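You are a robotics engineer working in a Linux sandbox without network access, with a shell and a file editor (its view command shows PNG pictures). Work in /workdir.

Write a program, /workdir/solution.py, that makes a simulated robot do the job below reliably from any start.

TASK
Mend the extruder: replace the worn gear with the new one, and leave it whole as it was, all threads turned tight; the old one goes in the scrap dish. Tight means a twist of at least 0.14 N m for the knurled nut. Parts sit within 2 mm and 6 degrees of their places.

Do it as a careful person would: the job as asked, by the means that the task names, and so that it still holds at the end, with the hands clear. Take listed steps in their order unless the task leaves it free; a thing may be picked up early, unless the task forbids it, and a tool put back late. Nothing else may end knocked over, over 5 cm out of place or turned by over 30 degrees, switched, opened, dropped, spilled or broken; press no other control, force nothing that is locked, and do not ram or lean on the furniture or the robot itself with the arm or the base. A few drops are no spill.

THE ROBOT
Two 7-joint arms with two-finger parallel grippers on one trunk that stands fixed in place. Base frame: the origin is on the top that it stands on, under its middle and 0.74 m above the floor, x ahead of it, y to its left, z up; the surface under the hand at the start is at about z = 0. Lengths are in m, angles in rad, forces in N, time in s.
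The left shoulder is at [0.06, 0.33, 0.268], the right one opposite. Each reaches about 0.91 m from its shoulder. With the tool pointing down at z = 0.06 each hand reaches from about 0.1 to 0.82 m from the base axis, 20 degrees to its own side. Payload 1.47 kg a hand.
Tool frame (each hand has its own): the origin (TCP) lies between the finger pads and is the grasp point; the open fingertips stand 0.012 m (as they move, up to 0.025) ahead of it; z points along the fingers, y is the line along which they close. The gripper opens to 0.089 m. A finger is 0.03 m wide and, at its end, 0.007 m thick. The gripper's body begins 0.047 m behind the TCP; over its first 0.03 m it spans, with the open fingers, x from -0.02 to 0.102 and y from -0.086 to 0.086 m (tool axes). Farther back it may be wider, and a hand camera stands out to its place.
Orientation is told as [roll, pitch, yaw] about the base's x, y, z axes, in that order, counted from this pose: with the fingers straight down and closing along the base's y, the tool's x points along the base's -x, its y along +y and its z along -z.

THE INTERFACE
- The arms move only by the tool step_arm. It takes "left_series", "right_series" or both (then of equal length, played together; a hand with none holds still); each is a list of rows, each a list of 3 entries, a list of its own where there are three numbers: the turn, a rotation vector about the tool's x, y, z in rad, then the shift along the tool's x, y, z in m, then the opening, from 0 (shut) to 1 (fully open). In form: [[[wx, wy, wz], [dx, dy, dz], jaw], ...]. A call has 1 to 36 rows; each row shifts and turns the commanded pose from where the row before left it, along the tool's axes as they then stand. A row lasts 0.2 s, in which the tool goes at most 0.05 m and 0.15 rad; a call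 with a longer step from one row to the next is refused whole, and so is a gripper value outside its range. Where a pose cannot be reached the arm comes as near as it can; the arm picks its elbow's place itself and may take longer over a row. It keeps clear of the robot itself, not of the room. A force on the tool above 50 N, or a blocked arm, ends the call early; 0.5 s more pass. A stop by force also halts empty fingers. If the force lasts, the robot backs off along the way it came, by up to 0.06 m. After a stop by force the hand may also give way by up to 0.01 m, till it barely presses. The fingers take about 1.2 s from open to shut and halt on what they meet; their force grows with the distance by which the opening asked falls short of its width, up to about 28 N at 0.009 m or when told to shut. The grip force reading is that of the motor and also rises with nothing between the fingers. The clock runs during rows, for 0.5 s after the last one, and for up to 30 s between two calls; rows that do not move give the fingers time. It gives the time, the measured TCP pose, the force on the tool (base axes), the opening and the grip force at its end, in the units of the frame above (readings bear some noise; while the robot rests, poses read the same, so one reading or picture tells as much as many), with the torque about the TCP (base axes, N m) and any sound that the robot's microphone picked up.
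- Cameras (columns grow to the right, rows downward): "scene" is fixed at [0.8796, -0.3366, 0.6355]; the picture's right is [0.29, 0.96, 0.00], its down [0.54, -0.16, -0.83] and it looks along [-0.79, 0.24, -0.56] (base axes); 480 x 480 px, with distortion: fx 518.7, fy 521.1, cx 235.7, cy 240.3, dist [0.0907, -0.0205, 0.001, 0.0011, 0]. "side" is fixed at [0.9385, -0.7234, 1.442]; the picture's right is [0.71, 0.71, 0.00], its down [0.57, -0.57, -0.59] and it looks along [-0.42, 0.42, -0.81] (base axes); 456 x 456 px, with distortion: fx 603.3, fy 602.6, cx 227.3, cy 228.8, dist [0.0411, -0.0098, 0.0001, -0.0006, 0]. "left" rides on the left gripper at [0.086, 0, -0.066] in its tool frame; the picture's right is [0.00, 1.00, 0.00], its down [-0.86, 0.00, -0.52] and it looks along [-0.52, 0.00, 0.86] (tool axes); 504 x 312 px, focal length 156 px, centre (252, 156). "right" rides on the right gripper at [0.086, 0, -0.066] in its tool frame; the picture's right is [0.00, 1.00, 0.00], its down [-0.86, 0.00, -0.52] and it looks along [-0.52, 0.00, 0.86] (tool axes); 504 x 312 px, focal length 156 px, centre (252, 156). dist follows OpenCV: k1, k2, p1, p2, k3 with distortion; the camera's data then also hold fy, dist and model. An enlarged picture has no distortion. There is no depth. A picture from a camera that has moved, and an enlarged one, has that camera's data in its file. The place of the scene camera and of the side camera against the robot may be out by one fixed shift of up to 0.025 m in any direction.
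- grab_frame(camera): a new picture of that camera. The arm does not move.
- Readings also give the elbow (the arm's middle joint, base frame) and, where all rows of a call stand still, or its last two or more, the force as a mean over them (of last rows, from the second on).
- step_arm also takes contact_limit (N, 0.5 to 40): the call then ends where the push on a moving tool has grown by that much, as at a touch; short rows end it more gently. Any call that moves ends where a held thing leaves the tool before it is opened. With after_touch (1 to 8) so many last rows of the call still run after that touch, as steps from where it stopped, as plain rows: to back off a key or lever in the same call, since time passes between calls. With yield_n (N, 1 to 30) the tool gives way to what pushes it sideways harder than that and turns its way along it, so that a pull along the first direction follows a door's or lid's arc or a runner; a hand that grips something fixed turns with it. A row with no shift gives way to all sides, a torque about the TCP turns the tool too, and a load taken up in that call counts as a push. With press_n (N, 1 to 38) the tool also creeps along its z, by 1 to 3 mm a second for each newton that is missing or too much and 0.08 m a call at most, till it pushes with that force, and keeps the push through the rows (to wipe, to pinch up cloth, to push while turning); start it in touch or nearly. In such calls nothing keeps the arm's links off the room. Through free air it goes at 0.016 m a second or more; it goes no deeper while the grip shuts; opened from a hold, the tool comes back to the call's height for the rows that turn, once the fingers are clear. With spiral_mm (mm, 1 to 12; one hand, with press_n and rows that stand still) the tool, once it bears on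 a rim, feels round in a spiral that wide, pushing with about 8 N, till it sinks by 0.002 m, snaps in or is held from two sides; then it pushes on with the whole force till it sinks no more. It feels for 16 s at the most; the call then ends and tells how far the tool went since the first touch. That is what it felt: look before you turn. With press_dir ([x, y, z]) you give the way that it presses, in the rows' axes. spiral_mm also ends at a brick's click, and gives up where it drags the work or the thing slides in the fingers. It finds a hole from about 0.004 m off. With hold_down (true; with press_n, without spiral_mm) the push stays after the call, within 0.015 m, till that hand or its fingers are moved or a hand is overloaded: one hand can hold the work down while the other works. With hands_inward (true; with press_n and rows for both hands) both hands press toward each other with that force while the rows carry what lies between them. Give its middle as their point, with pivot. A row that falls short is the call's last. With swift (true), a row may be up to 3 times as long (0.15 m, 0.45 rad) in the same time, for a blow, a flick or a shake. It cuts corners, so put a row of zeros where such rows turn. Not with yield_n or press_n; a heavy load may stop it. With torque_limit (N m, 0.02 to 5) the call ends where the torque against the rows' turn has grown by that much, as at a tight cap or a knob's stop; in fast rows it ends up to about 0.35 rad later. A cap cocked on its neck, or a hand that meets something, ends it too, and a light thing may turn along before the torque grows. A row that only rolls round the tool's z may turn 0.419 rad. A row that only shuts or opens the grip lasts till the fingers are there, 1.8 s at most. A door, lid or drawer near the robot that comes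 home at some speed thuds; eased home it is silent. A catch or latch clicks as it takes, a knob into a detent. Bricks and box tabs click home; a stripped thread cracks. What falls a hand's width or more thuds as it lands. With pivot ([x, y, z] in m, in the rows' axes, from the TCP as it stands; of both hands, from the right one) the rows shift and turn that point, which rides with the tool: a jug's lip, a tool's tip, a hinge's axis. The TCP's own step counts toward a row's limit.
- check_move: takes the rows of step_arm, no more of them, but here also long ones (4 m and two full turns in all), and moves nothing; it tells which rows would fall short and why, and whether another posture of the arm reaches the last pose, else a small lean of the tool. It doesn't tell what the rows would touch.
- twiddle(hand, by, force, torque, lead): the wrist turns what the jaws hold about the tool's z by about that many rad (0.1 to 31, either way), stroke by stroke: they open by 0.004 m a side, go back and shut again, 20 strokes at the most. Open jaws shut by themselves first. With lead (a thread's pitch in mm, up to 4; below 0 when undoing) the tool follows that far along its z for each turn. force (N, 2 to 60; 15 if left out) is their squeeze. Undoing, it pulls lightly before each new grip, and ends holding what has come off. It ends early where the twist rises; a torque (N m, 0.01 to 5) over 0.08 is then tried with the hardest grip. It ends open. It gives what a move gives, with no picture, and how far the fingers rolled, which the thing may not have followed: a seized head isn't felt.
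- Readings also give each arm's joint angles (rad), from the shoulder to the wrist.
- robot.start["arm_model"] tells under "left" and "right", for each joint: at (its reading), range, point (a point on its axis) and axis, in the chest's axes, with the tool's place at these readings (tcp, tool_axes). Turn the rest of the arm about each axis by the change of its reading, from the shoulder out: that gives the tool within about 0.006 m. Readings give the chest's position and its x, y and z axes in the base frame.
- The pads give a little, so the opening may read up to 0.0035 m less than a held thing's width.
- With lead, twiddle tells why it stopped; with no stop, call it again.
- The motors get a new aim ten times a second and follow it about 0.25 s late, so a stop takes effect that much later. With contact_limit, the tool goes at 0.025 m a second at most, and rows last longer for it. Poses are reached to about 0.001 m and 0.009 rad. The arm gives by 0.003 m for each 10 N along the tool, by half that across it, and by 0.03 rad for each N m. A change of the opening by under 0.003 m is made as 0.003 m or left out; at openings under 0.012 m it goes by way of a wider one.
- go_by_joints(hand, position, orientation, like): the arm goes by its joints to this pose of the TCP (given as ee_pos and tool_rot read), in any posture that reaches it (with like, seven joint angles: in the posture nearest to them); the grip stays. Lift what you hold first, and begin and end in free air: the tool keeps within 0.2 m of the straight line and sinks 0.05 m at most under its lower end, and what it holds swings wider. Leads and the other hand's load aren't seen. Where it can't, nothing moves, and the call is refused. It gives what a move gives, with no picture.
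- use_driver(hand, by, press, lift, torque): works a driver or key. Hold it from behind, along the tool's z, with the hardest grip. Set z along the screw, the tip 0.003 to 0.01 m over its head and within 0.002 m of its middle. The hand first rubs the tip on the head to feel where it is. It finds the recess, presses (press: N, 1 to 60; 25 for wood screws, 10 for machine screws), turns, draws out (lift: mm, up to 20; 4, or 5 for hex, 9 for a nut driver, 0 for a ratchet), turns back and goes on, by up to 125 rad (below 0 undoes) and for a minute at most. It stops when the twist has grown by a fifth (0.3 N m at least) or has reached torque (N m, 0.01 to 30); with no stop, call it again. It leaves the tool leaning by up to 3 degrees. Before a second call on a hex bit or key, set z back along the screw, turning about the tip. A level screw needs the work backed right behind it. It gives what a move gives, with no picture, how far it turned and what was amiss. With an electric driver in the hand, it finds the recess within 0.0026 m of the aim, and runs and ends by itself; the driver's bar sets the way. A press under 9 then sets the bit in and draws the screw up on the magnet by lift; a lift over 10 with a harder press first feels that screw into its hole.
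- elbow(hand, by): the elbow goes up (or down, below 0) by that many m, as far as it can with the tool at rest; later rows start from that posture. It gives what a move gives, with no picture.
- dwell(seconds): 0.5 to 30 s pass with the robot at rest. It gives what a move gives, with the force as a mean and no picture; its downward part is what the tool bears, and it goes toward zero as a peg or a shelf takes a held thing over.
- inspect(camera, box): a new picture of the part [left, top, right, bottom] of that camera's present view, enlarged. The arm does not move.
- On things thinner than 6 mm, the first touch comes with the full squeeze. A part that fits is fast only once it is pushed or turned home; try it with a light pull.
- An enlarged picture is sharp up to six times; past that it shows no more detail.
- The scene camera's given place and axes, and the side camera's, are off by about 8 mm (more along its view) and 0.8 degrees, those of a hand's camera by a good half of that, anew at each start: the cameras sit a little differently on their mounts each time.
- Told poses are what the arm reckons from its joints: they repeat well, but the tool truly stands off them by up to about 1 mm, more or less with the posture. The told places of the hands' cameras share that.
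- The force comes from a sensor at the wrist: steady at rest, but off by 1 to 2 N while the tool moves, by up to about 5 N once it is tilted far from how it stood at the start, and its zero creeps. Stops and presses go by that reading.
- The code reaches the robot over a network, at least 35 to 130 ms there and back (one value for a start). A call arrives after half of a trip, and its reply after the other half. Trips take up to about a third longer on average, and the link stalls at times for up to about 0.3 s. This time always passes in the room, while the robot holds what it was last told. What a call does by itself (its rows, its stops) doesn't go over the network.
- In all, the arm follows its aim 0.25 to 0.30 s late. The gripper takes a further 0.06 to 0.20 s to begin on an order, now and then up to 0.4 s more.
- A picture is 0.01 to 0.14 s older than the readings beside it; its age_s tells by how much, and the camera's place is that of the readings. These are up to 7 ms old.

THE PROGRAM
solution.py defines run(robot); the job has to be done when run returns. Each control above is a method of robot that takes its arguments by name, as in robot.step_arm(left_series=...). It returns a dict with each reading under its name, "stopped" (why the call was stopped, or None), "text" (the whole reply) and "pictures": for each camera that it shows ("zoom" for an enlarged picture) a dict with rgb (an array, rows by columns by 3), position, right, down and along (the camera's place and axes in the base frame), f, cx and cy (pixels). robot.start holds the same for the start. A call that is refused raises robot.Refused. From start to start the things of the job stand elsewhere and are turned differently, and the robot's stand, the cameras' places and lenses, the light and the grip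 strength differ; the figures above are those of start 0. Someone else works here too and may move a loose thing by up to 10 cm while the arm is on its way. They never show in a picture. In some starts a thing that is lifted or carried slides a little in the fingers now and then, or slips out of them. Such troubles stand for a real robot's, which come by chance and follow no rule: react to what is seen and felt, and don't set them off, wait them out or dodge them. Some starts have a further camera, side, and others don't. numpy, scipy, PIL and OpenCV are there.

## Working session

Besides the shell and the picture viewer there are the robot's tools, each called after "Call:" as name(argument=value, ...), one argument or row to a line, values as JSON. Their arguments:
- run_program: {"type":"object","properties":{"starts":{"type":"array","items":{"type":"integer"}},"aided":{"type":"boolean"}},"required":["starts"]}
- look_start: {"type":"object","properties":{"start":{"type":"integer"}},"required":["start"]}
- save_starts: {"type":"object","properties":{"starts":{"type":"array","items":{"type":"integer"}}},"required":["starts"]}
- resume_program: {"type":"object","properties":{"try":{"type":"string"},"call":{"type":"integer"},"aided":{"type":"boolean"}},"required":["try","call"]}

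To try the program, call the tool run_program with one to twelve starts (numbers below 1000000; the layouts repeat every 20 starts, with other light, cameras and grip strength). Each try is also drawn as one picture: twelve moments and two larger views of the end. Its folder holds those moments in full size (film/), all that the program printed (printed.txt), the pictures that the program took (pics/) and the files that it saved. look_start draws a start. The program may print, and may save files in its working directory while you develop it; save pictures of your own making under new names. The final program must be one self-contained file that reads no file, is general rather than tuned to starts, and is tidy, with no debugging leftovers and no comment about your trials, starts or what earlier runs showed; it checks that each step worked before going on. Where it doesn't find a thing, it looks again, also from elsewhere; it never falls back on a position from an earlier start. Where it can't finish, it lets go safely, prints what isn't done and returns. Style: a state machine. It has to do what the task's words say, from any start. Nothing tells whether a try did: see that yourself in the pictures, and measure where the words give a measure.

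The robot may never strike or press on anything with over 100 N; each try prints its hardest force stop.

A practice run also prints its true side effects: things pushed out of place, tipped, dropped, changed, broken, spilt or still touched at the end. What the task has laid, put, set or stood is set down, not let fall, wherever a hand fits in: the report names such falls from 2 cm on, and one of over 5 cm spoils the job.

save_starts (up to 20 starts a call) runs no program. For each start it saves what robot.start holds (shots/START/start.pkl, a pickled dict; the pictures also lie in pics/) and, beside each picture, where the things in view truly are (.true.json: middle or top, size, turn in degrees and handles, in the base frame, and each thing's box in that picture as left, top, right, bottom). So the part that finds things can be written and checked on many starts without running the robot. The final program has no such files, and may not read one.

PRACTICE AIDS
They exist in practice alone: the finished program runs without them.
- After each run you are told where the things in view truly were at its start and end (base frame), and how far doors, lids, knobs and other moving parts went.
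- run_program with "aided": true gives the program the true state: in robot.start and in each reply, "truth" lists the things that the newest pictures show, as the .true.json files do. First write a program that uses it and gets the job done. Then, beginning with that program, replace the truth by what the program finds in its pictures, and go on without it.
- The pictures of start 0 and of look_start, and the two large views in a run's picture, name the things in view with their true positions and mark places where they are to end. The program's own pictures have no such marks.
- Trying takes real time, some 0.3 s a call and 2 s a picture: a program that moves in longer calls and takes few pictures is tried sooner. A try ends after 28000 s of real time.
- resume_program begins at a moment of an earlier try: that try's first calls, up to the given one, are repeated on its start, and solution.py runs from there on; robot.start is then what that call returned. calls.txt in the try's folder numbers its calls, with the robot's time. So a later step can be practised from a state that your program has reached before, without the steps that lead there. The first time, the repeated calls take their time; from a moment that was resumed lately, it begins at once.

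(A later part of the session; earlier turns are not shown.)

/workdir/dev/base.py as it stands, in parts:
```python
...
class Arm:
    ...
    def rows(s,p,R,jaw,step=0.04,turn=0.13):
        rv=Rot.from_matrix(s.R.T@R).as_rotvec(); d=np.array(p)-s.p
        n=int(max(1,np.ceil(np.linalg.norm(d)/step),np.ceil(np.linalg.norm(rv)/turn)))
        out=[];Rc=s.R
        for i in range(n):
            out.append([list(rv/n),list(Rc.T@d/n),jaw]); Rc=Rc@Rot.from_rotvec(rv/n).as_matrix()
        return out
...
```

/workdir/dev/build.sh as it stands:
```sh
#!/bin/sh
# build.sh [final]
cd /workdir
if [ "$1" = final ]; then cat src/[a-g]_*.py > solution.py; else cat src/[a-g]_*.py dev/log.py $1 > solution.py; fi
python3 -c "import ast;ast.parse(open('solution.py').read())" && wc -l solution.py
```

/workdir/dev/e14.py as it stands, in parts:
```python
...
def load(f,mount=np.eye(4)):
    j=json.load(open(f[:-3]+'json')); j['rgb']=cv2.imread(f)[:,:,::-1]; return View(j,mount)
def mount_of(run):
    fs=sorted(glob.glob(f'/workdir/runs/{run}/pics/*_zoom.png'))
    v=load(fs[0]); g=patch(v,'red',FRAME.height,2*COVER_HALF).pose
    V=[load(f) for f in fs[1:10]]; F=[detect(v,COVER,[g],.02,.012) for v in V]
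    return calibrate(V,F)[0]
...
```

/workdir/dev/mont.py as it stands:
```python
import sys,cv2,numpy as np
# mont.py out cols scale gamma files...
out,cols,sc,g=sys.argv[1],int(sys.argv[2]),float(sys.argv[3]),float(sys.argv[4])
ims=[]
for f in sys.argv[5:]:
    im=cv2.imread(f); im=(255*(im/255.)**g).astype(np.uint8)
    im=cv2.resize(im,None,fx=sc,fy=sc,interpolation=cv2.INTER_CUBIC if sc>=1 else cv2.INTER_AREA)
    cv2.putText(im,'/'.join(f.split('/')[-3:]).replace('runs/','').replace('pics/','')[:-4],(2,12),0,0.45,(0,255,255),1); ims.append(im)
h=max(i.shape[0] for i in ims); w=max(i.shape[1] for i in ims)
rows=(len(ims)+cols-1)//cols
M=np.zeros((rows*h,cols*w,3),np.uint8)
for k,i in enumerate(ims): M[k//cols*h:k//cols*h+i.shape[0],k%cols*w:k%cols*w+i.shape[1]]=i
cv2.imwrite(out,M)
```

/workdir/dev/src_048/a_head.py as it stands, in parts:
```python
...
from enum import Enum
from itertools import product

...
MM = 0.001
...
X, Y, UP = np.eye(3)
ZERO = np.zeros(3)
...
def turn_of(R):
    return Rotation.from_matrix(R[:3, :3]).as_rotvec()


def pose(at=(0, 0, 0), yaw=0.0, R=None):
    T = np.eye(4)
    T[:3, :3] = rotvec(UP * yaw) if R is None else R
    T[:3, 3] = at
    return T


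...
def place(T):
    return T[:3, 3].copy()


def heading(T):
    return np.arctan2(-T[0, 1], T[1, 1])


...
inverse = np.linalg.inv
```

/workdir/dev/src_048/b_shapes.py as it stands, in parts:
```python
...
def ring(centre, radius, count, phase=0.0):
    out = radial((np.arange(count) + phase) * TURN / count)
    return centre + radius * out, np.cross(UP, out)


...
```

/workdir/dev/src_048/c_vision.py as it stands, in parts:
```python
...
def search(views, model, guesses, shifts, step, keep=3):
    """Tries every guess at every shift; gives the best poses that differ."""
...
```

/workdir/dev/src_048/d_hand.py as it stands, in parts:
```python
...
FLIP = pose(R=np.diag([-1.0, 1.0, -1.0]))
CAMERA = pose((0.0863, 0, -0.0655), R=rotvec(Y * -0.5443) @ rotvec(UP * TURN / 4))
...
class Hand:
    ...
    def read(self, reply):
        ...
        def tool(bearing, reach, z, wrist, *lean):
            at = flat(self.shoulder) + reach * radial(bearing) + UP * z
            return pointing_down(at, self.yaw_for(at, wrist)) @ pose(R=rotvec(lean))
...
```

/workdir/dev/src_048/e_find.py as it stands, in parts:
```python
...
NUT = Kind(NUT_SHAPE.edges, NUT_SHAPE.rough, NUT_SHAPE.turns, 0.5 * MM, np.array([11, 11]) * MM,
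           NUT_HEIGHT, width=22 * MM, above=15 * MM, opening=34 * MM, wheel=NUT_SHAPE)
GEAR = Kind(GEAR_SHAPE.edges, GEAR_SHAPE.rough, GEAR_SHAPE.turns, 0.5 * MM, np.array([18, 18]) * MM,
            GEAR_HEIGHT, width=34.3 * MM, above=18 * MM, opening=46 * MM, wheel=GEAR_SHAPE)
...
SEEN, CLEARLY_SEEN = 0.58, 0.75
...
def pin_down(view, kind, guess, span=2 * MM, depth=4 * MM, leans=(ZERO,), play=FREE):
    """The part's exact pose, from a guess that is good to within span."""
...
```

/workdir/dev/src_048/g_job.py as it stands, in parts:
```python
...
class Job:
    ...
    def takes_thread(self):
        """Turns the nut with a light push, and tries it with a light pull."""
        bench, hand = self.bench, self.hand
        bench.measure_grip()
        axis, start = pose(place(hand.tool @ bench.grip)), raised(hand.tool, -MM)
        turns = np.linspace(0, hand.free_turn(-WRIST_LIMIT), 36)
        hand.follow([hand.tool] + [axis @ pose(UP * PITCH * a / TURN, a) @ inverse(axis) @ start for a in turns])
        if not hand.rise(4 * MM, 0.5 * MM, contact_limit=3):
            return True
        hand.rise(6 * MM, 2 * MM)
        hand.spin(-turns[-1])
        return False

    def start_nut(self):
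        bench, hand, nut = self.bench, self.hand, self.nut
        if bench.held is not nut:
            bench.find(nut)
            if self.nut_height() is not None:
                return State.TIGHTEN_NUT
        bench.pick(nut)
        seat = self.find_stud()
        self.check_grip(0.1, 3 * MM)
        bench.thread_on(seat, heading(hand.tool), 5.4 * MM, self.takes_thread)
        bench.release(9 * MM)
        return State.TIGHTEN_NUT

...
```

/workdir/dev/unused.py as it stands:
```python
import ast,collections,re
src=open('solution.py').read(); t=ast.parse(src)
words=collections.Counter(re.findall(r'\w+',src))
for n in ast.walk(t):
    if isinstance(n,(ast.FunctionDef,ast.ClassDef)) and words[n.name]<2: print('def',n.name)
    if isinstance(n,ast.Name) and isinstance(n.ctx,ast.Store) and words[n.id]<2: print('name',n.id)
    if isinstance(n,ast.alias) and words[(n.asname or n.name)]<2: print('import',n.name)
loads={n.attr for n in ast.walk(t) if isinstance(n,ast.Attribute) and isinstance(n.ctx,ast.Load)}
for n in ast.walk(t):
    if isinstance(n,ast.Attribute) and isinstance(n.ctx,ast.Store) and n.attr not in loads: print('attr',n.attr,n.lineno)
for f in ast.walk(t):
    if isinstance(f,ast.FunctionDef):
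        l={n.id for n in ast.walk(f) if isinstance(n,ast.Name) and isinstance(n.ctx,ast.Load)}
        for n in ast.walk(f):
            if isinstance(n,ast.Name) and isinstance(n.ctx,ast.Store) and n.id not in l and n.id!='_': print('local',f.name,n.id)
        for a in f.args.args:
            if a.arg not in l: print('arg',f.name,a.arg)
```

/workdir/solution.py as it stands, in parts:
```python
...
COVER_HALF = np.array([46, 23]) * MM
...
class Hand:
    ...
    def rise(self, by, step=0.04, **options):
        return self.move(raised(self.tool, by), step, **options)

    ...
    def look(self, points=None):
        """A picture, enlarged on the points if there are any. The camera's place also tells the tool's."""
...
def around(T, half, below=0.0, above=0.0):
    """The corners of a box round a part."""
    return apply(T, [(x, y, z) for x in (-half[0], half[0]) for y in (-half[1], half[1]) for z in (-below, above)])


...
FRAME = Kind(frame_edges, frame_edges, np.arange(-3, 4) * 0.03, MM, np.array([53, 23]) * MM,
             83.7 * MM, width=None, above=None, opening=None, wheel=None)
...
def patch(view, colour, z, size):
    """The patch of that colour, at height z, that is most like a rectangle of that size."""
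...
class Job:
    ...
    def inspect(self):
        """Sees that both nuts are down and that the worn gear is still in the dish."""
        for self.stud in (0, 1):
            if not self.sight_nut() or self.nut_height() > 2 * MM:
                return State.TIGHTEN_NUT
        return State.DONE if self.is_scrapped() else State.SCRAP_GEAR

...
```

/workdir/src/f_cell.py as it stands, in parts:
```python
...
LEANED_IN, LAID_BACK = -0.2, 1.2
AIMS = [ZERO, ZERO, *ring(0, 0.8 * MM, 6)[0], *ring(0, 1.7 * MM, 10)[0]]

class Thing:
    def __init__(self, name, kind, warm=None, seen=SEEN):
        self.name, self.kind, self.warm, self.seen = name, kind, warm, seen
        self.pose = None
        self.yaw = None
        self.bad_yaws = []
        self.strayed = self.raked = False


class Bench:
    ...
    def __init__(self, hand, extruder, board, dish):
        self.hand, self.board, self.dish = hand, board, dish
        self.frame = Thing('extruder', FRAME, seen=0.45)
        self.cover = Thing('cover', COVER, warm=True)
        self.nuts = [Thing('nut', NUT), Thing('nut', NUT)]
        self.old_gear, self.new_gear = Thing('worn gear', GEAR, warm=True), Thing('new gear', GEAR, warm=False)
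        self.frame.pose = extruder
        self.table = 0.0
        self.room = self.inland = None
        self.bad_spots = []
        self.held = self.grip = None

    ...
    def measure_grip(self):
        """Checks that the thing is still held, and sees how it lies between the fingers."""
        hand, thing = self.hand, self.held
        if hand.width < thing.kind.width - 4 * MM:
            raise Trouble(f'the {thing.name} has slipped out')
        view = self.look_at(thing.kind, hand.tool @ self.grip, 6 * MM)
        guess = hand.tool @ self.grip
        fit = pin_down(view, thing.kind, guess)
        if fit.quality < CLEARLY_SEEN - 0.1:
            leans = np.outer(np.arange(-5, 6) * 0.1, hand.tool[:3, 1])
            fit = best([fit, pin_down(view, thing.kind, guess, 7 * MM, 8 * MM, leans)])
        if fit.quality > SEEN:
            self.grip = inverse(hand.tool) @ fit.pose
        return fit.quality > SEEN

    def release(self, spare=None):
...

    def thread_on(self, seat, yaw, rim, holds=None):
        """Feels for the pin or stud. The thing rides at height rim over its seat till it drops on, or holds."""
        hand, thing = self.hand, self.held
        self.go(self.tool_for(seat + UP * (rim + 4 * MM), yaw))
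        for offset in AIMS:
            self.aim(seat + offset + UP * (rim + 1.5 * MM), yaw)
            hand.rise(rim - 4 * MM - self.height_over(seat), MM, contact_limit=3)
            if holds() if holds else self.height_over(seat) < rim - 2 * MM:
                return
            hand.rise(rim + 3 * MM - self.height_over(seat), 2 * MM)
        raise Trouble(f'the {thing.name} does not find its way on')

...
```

```bash
cd /workdir && P=runs/051_start70/pics; python3 dev/mont.py dev/m.png 4 0.7 0.8 $P/511_zoom.png $P/515_zoom.png $P/518_zoom.png $P/521_zoom.png $P/522_zoom.png $P/526_zoom.png $P/530_zoom.png $P/532_zoom.png $P/547_zoom.png $P/639_zoom.png $P/760_zoom.png $P/771_zoom.png $P/774_zoom.png $P/778_zoom.png $P/787_zoom.png $P/804_zoom.png
cat > dev/e17.py <<'E'
import sys
sys.path.insert(0,'/workdir/dev')
from e14 import *
run='051_start70'; m=mount_of(run); print(place(m)*1000,turn_of(m))
for n in (418,419,423,425,427,429,515,522,526,528,530,532,541,543,545,547,555,557,559,562,570,574,583,587,595,601,610,614,622,628,637,639,760,794,798,800,802,804):
    v=load(f'/workdir/runs/{run}/pics/{n}_zoom.png',m); tool=v.told@inverse(CAMERA)
    guess=tool@pose(UP*NUT.above)@FLIP
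    leans=np.outer(np.arange(-3,4)*.1,tool[:3,1])
    f=pin_down(v,NUT,guess,4*MM,6*MM,leans)
    print(n,f'q{f.quality:.2f} {place(inverse(tool)@f.pose)*1000} at {place(f.pose)*1000} tilt {np.degrees(f.pose[:2,2])} yaw {heading(tool):.2f}')
E
python3 dev/e17.py
```

```text
[-0.93  1.25 10.42] [-0. -0.  0.]
418 q0.79 [ 0.06  0.   15.28] at [ 386.23 -139.56  129.31] tilt [-0.32  0.42] yaw -0.16
419 q0.80 [ 0.15 -0.01 15.2 ] at [ 386.22 -139.61  129.5 ] tilt [-0.29  0.51] yaw -0.16
423 q0.79 [ 0.4  -0.01 14.99] at [ 371.24 -136.25  104.32] tilt [ 0.25 -0.55] yaw -0.16
425 q0.79 [ 0.79 -0.01 14.81] at [ 370.62 -137.    102.74] tilt [0.62 0.01] yaw -0.16
427 q0.78 [ 0.97 -0.   14.85] at [ 371.04 -137.56  103.22] tilt [ 0.41 -0.09] yaw -0.16
429 q0.77 [ 1.15 -0.03 14.66] at [ 370.45 -137.8   101.41] tilt [ 0.46 -0.42] yaw -0.16
515 q0.73 [ 0.16  0.04 14.81] at [420.4   11.35  32.95] tilt [ 0.15 -0.31] yaw -2.30
522 q0.84 [ 0.42 -0.02 17.71] at [ 446.43 -100.21  126.7 ] tilt [ 0.34 -0.02] yaw -0.33
526 q0.84 [ 0.61 -0.03 17.54] at [430.84 -97.89 104.38] tilt [0.09 0.13] yaw -0.33
528 q0.83 [ 0.63 -0.05 17.52] at [431.62 -97.42 103.81] tilt [0.22 0.24] yaw -0.33
530 q0.82 [ 0.54 -0.02 17.61] at [431.91 -99.18 103.39] tilt [-0.16 -0.29] yaw -0.33
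532 q0.87 [ 0.77 -0.03 17.54] at [432.27 -98.05 101.28] tilt [ 0.18 -0.19] yaw -0.33
541 q0.85 [ 1.1  -0.16 19.35] at [430.13 -97.8  101.57] tilt [-3.97 -1.92] yaw -0.33
543 q0.88 [ 1.06 -0.19 19.43] at [432.14 -98.62 102.75] tilt [-0.25  0.32] yaw -0.33
545 q0.85 [ 1.11 -0.19 19.37] at [431.25 -98.34 103.69] tilt [ 0.1 -0.3] yaw -0.32
547 q0.90 [ 1.08 -0.2  19.4 ] at [431.7  -98.16 102.19] tilt [ 0.06 -0.14] yaw -0.33
555 q0.88 [ 1.12 -0.21 19.33] at [431.26 -98.29 103.56] tilt [ 0.11 -0.13] yaw -0.32
557 q0.83 [ 1.1  -0.19 19.36] at [433.03 -97.68 104.05] tilt [ 0.22 -0.07] yaw -0.33
559 q0.35 [ 4.16 -0.08 16.92] at [428.51 -96.9  106.4 ] tilt [-1.72  2.51] yaw -0.33
562 q0.34 [ 4.73 -0.05 16.2 ] at [427.88 -96.92 106.83] tilt [-1.93  2.45] yaw -0.33
570 q0.35 [ 4.09 -0.13 16.93] at [427.91 -95.92 108.42] tilt [-1.31  1.36] yaw -0.33
574 q0.30 [ 5.28 -0.48 15.32] at [427.82 -97.08 107.79] tilt [-2.3   1.18] yaw -0.33
583 q0.36 [ 4.42 -0.09 16.49] at [427.4  -96.11 109.19] tilt [-0.83  1.29] yaw -0.32
587 q0.40 [ 4.   -0.08 17.03] at [428.32 -96.84 103.4 ] tilt [-1.69  1.61] yaw -0.32
595 q0.32 [ 4.68 -0.47 16.12] at [426.73 -96.67 109.44] tilt [-1.93  0.38] yaw -0.32
601 q0.31 [ 3.9  -0.39 17.15] at [428.24 -97.9  103.33] tilt [-2.62  1.13] yaw -0.33
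610 q0.40 [ 4.31 -0.07 16.55] at [427.24 -97.16 109.2 ] tilt [-1.25  0.37] yaw -0.32
614 q0.36 [ 3.74 -0.07 17.29] at [427.9  -97.58 103.13] tilt [-2.14  0.36] yaw -0.33
622 q0.35 [ 4.38 -0.34 16.43] at [428.01 -97.42 109.37] tilt [-0.98  1.59] yaw -0.33
628 q0.34 [ 3.72 -0.02 17.18] at [428.66 -97.44 103.27] tilt [-1.91  0.89] yaw -0.33
637 q0.36 [ 2.57 -0.09 18.21] at [431.1  -97.76 106.54] tilt [ 6.73 -1.76] yaw -0.33
639 q0.36 [ 4.58 -0.11 16.15] at [429.84 -96.72 107.31] tilt [-1.82  1.47] yaw -0.33
760 q0.38 [ 3.47  0.01 17.2 ] at [430.   -98.43 103.2 ] tilt [-1.87 -0.66] yaw -0.33
794 q0.83 [-0.35 -0.02 15.06] at [ 445.18 -102.78  129.83] tilt [ 0.76 -0.21] yaw -0.37
798 q0.85 [-0.14 -0.03 14.91] at [438.28 -93.46 104.01] tilt [-0.04  0.51] yaw -0.37
800 q0.82 [-0.42 -0.02 15.18] at [440.05 -93.86 103.2 ] tilt [-0.05  0.02] yaw -0.37
802 q0.84 [-0.24 -0.04 14.99] at [439.09 -93.12 103.31] tilt [ 0.38 -0.18] yaw -0.36
804 q0.82 [-0.34 -0.04 15.18] at [439.35 -93.09 101.39] tilt [ 0.01 -0.2 ] yaw -0.36
```

View /workdir/dev/m.png

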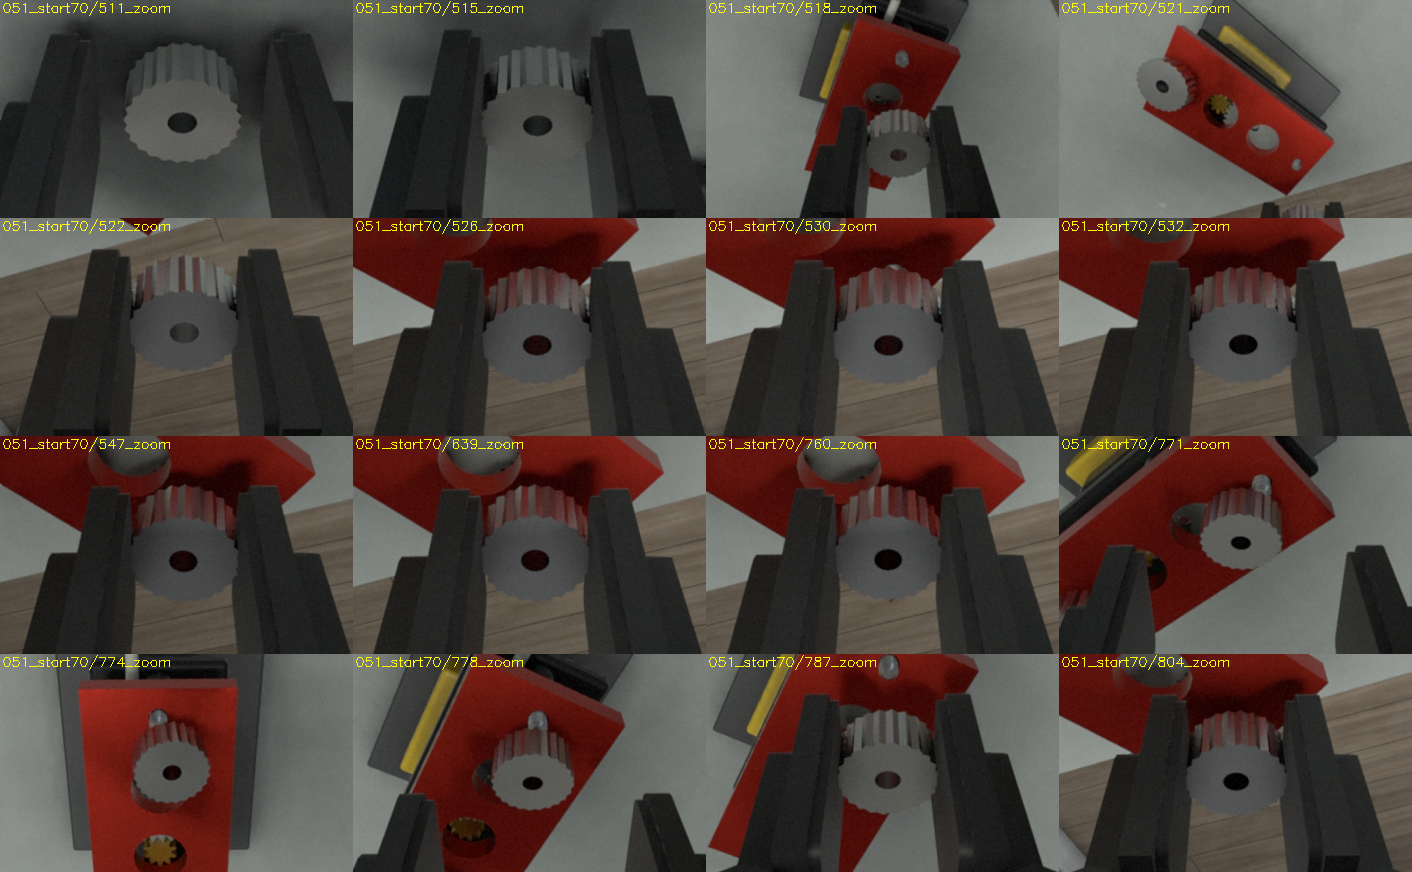

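```bash
cd /workdir && cat > dev/e18.py <<'E'
import re,glob,numpy as np,collections
C=collections.defaultdict(list); rows=[]
def rd(l):
    m=re.search(r'\. [lr] \[\s*([-\d.]+)\s+([-\d.]+)\s+([-\d.]+)\s*\].* F \[\s*([-\d.]+)\s+([-\d.]+)\s+([-\d.]+)\s*\]',l)
    return np.array(list(map(float,m.groups())))
for run in sorted(glob.glob('runs/04[3789]_*')):
    L=open(run+'/log.txt').read().split('\n'); st=None; n=None
    for i,l in enumerate(L):
        if 'STATE' in l: st=l.split()[2]
        if 'THREAD_ON' in l: n=0
        if ' AIM ' in l: n+=1
        if 'caught at' in l: C[st].append(n)
        if 'its way on' in l: C[st].append(99)
        if ' takes ' in l:
            ok='True' in l; k=i-1 if ok else i-3
            a,b=rd(L[k-1]),rd(L[k]); t=[x for x in L[i-8:i] if 'touch at' in x][-1].split()[-1]
            rows.append((ok,run[5:],float(t),a[5],round(b[2]-a[2],1),b[5]))
for k,v in C.items(): print(k,sorted(collections.Counter(v).items()))
T=np.array([r[2:] for r in rows if r[0]])
for j,nm in enumerate(('touch','F before','rise','F after')): print(nm,np.percentile(T[:,j],(0,5,25,50,75,95,100)))
for r in rows:
    if not r[0]: print(r)
E
python3 dev/e18.py
```

```text
fit_gear [(1, 28), (2, 4), (4, 1), (5, 1), (6, 2), (7, 4)]
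fit_cover [(1, 35), (2, 1), (8, 1)]
start_nut [(1, 73), (2, 1)]
touch [2.63   3.7965 4.1625 4.42   4.6575 4.9855 5.13  ]
F before [-2.6   -0.91   0.     0.4    0.9    1.935  2.9  ]
rise [-0.3  0.   0.   0.   0.   0.1  0.2]
F after [-2.1   -1.235 -0.475 -0.05   0.3    0.735  0.9  ]
(False, '043_start25', 5.52, np.float64(2.9), np.float64(2.2), np.float64(-0.2))
```

```bash
cd /workdir && awk '$2>=622 && $2<=646' runs/051_start70/calls.txt; cat > dev/x_pull.py <<'E'

def run(robot):
    h=Hand(robot,'right'); h.opening=0
    h.mount=pose(np.array([-0.93,1.25,10.42])*MM)
    def show(tag):
        r=robot.dwell(seconds=0.5)
        v=h.look(); g=patch(v,'red',FRAME.height,2*COVER_HALF)
        robot.inspect(camera='scene',box=[120,290,320,450])
        v=h.look(around(h.tool@pose(UP*NUT.above)@FLIP,NUT.half+8*MM,NUT.height,5*MM))
        f=pin_down(v,NUT,h.tool@pose(UP*(NUT.above+2.5*MM))@FLIP,4*MM,6*MM,np.outer(np.arange(-3,4)*.1,h.tool[:3,1]))
        print(tag,np.round(place(h.tool)*1000,1),r['right_contact_force'],r['right_wrist_torque'],r['right_grip_width'],h.stopped,'nut',round(f.quality,2),np.round(place(f.pose)*1000,1),np.round(np.degrees(f.pose[:2,2]),1),np.round(place(inverse(h.tool)@f.pose)*1000,1))
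    show('after turn')
    h.rise(4*MM,0.5*MM,contact_limit=3); show('pull')
    h.rise(6*MM,2*MM); show('up')
E
cat src/[a-g]_*.py dev/x_pull.py > solution.py
```

```text
481 622.3 s step_arm
482 623.3 s step_arm
483 623.3 s inspect
484 624.4 s step_arm
485 624.4 s inspect
486 625.4 s step_arm
487 625.5 s inspect
488 627.1 s step_arm
489 627.2 s inspect
490 627.3 s check_move
491 635.0 s step_arm
492 637.4 s step_arm
493 638.8 s step_arm
494 642.6 s step_arm
495 644.4 s step_arm
496 645.4 s step_arm
497 645.4 s inspect
```

Call:
resume_program(
  try="051_start70",
  call=491,
)

```text
start 70: the program ran to its end; ended at 644 s after 15 calls; force stops 0; side effects: cover nut is still touched; picture: runs/052_start70/film.png
truly, at the start (base frame, m): extruder middle [0.4, -0.118, 0.045], turned 32.0 degrees; new gear middle [0.407, 0.12, 0.015], turned 144.0 degrees; extruder cover middle [0.403, -0.116, 0.08], turned 32.0 degrees; knurled nut middle [0.372, -0.136, 0.09], turned 32.0 degrees; knurled nut middle [0.435, -0.097, 0.09], turned 32.0 degrees; worn gear middle [0.408, -0.113, 0.067], turned 32.0 degrees; scrap dish top [0.282, 0.12, 0.009], turned 134.0 degrees; parts board middle [0.33, 0.077, 0.009], turned 118.0 degrees; scrap dish middle [0.282, 0.121, 0.016], turned -46.0 degrees
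truly, at the end (base frame, m): extruder middle [0.4, -0.119, 0.048], turned 33.0 degrees; new gear middle [0.407, -0.115, 0.07], turned 120.0 degrees; extruder cover middle [0.402, -0.119, 0.083], turned 33.0 degrees; knurled nut middle [0.37, -0.139, 0.091], turned 100.0 degrees; knurled nut middle [0.432, -0.099, 0.1], turned 115.0 degrees; worn gear middle [0.279, 0.146, 0.015], turned 84.0 degrees; scrap dish top [0.284, 0.13, 0.008], turned 125.0 degrees; parts board middle [0.33, 0.077, 0.009], turned 118.0 degrees; orange t-shirt middle [0.335, 0.516, 0.026], its own corners (two of the hem, then the upper outer ends) [[0.424, 0.469, 0.002], [0.307, 0.587, 0.002], [0.288, 0.565, 0.016], [0.358, 0.442, 0.001]], the middle of its top edge [0.227, 0.58, 0.008], 20% lying open; scrap dish middle [0.284, 0.13, 0.015], turned -55.0 degrees
after turn [432.6 -97.7 118. ] [3.2, 2.6, -0.7] [0.09, -0.13, 0.01] 0.0212 None nut 0.84 [431.7 -98.2 100.1] [0.1 0.3] [ 0.8  0.6 17.8]
pull [431.4 -98.5 118.9] [2.9, 1.5, -2.7] [0.03, -0.12, 0.01] 0.0212 None nut 0.84 [430.5 -98.9 100.8] [-0.5 -0.3] [ 0.8  0.6 18. ]
up [431.6 -98.6 124.3] [-1.2, -1.4, -8.7] [-0.07, -0.1, -0.02] 0.0216 None nut 0.83 [430.5 -99.2 106. ] [-2.9 -2.5] [ 1.   0.7 18.4]
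```

```bash
cd /workdir && for f in runs/04[3789]_*/log.txt; do grep -B1 "takes True" $f | grep -o "stopped in row [0-9]*"; done | sort | uniq -c; grep -n "rise(" src/*.py | grep -v contact_limit
```

```text
      6 stopped in row 3
     20 stopped in row 4
      4 stopped in row 5
     30 stopped in row 6
     11 stopped in row 7
      3 stopped in row 9
src/d_hand.py:89:    def rise(self, by, step=0.04, **options):
src/d_hand.py:137:        self.rise(0.28 - self.tool[2, 3])
src/f_cell.py:43:            hand.rise(CLEAR - hand.tool[2, 3])
src/f_cell.py:361:        hand.rise(0.03, 5 * MM)
src/f_cell.py:425:        hand.rise(0.04, 0.01)
src/f_cell.py:462:        hand.rise(0.03, 5 * MM)
src/f_cell.py:487:            hand.rise(rim + 3 * MM - self.height_over(seat), 2 * MM)
src/g_job.py:217:        hand.rise(6 * MM, 2 * MM)
src/g_job.py:254:        hand.rise(0.03, 0.01)
src/g_job.py:326:        hand.rise(0.04, 0.01)
src/g_job.py:344:        hand.rise(0.04, 0.01)
```

```bash
cd /workdir && python3 - <<'E'
def sub(p,*pairs):
    s=open(p).read()
    for a,b in pairs:
        assert s.count(a)==1,(p,a)
        s=s.replace(a,b)
    open(p,'w').write(s)
sub('src/a_head.py',("from itertools import product","from itertools import cycle, islice, product"))
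sub('src/f_cell.py',
 ("AIMS = [ZERO, ZERO, *ring(0, 0.8 * MM, 6)[0], *ring(0, 1.7 * MM, 10)[0]]","AIMS = [*ring(0, 0.8 * MM, 6)[0], *ring(0, 1.7 * MM, 10)[0]]"),
 ("""    def __init__(self, name, kind, warm=None, seen=SEEN):
        self.name, self.kind, self.warm, self.seen = name, kind, warm, seen
""",'''    """A part; seen and seen_held are the shares of its edges that must show on the table and in the fingers."""

    def __init__(self, name, kind, warm=None, seen=SEEN, seen_held=SEEN):
        self.name, self.kind, self.warm, self.seen, self.seen_held = name, kind, warm, seen, seen_held
        self.aims = cycle(AIMS)
'''),
 ("""        self.old_gear, self.new_gear = Thing('worn gear', GEAR, warm=True), Thing('new gear', GEAR, warm=False)
""","""        self.old_gear = Thing('worn gear', GEAR, warm=True, seen_held=0.45)
        self.new_gear = Thing('new gear', GEAR, warm=False)
"""),
 ("""        if fit.quality > SEEN:
            self.grip = inverse(hand.tool) @ fit.pose
        return fit.quality > SEEN
""","""        if fit.quality > thing.seen_held:
            self.grip = inverse(hand.tool) @ fit.pose
        return fit.quality > thing.seen_held
"""),
 ('''    def thread_on(self, seat, yaw, rim, holds=None):
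        """Feels for the pin or stud. The thing rides at height rim over its seat till it drops on, or holds."""
''','''    def thread_on(self, seat, yaw, rim, holds=None, around=6):
        """Feels for the pin or stud, in the middle and then at the next few places around it.

        The thing rides at height rim over its seat till it drops on, or holds.
        """
'''.replace('around=6','further=6')),
 ("        for offset in AIMS:\n","        for offset in chain([ZERO], islice(thing.aims, further)):\n"))
sub('src/a_head.py',("import cycle,","import chain, cycle,"))
sub('src/g_job.py',
 ("""        if not hand.rise(4 * MM, 0.5 * MM, contact_limit=3):
            return True
        hand.rise(6 * MM, 2 * MM)
""","""        if not hand.rise(10 * MM, 0.5 * MM, contact_limit=3):
            return True
"""),
 ("5.4 * MM, self.takes_thread)","5.4 * MM, self.takes_thread, further=1)"))
E
dev/build.sh; python3 - <<'E'
import glob,json,numpy as np
for run,t in (('051_start61',None),('051_start70',None),('051_start73',None)):
    L=[l.split() for l in open(f'/workdir/runs/{run}/calls.txt')]
    P=sorted(glob.glob(f'/workdir/runs/{run}/pics/*.png'))
    looks=[l for l in L if l[3] in('inspect','grab_frame')]
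    P=P[len(P)-len(looks):]
    out=[]
    for p,l in zip(P,looks):
        j=json.load(open(p[:-3]+'json'))
        if j['position'][2]<0.11 and float(l[1])>400: out.append((p.split('/')[-1][:3],l[1],np.round(j['position'],3).tolist()))
    print(run,out)
E
```

```text
1695 solution.py
051_start61 [('312', '406.0', [0.448, -0.142, 0.102]), ('344', '471.6', [0.447, -0.144, 0.102]), ('375', '538.3', [0.448, -0.144, 0.102]), ('406', '606.4', [0.447, -0.142, 0.101]), ('437', '666.1', [0.445, -0.144, 0.101]), ('468', '728.3', [0.398, 0.106, 0.109]), ('529', '787.2', [0.338, -0.284, 0.089]), ('533', '792.0', [0.339, -0.284, 0.11]), ('557', '825.6', [0.414, -0.086, 0.093]), ('659', '964.7', [0.412, -0.206, 0.092]), ('712', '1074.7', [0.436, -0.103, 0.092])]
051_start70 [('342', '408.4', [0.513, -0.378, 0.09]), ('363', '431.7', [0.518, -0.372, 0.089]), ('368', '436.4', [0.518, -0.372, 0.11]), ('391', '461.1', [0.51, -0.256, 0.094]), ('407', '482.7', [0.55, -0.217, 0.092]), ('511', '609.4', [0.477, 0.075, 0.095])]
051_start73 [('330', '414.3', [0.531, -0.068, 0.089]), ('362', '447.5', [0.442, -0.167, 0.092]), ('379', '470.5', [0.496, -0.182, 0.092]), ('478', '610.9', [0.419, -0.24, 0.092])]
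```

```bash
cd /workdir && A=runs/051_start61/pics; B=runs/051_start70/pics; C=runs/051_start73/pics; ls $C | grep png | awk -F_ '$1>355 && $1<382' | tr '\n' ' '; python3 dev/mont.py dev/m.png 4 0.6 0.8 $A/654_zoom.png $A/659_zoom.png $A/664_zoom.png $A/707_zoom.png $B/385_zoom.png $B/391_zoom.png $B/396_zoom.png $B/402_zoom.png $(ls $C/*png | awk -F'pics/' '{split($2,a,"_"); if (a[1]>355 && a[1]<380) print}' | head -4) 2>&1 | tail -1; ls $B | grep png | awk -F_ '$1>380 && $1<410' | tr '\n' ' '
```

```text
356_zoom.png 362_zoom.png 366_zoom.png 368_zoom.png 369_zoom.png 371_zoom.png 373_zoom.png 379_zoom.png TypeError: unsupported operand type(s) for /: 'NoneType' and 'float'
381_zoom.png 383_zoom.png 385_zoom.png 391_zoom.png 395_zoom.png 397_zoom.png 398_zoom.png 400_zoom.png 402_zoom.png 407_zoom.png 
```

```bash
cd /workdir && A=runs/051_start61/pics; B=runs/051_start70/pics; C=runs/051_start73/pics; python3 dev/mont.py dev/m.png 3 0.55 0.8 $A/654_zoom.png $A/659_zoom.png $A/707_zoom.png $B/385_zoom.png $B/391_zoom.png $B/402_zoom.png $C/356_zoom.png $C/362_zoom.png $C/373_zoom.png
```

```text
(no output)
```

View /workdir/dev/m.png

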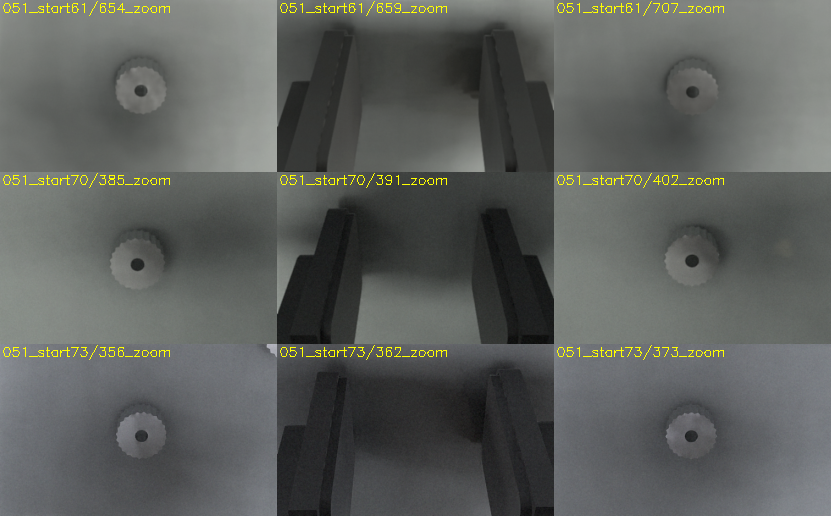

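```bash
cd /workdir && A=runs/051_start61/pics; python3 dev/mont.py dev/m.png 5 0.55 0.8 $(ls $A/*png | awk -F'pics/' '{split($2,a,"_"); if (a[1]>=664 && a[1]<=705) print}')
```

```text
(no output)
```

View /workdir/dev/m.png

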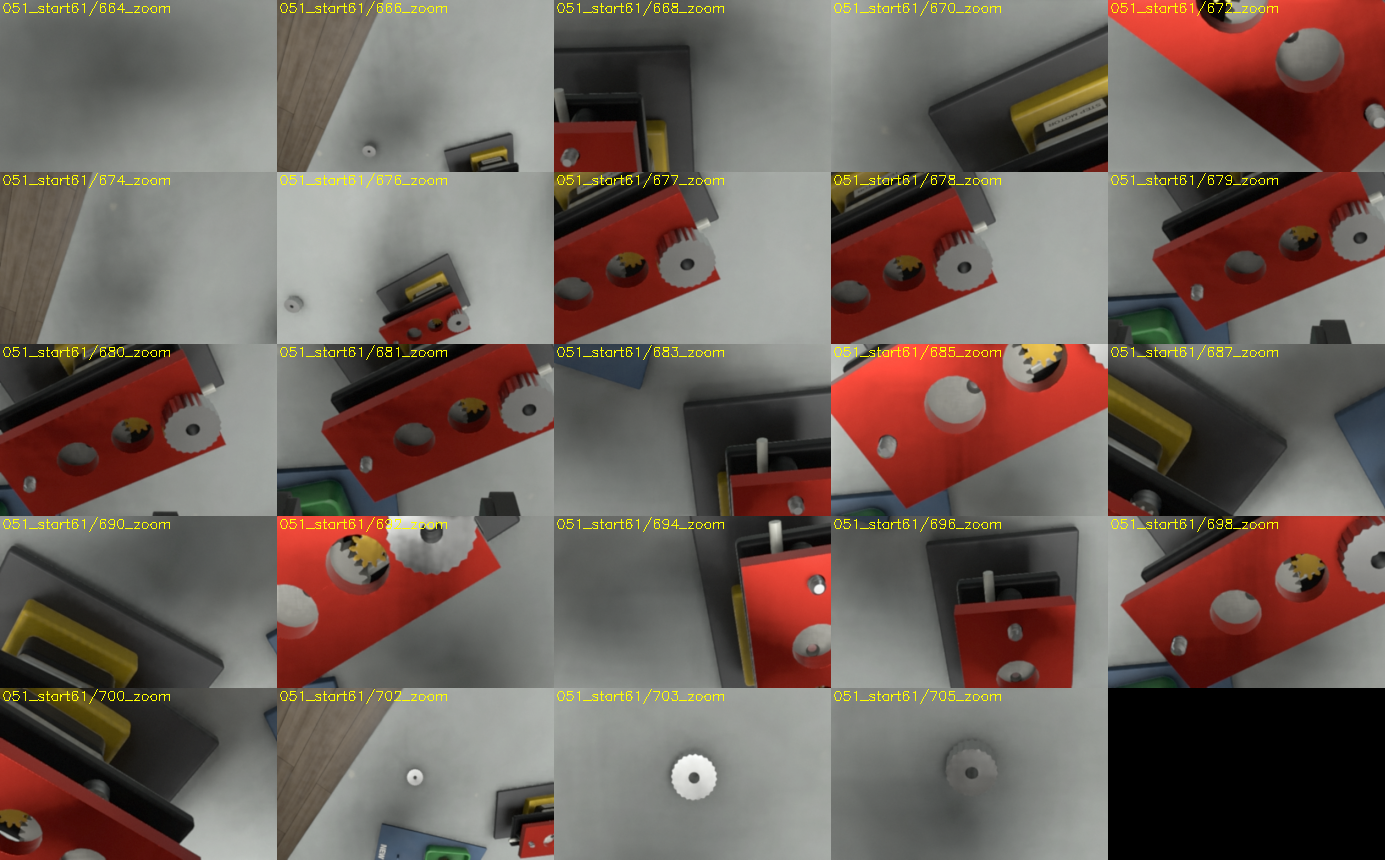

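```bash
cd /workdir && dev/build.sh final >/dev/null && python3 dev/unused.py | grep -v '^def'; awk 'length>120' src/*.py; dev/build.sh
```

```text
1695 solution.py
```

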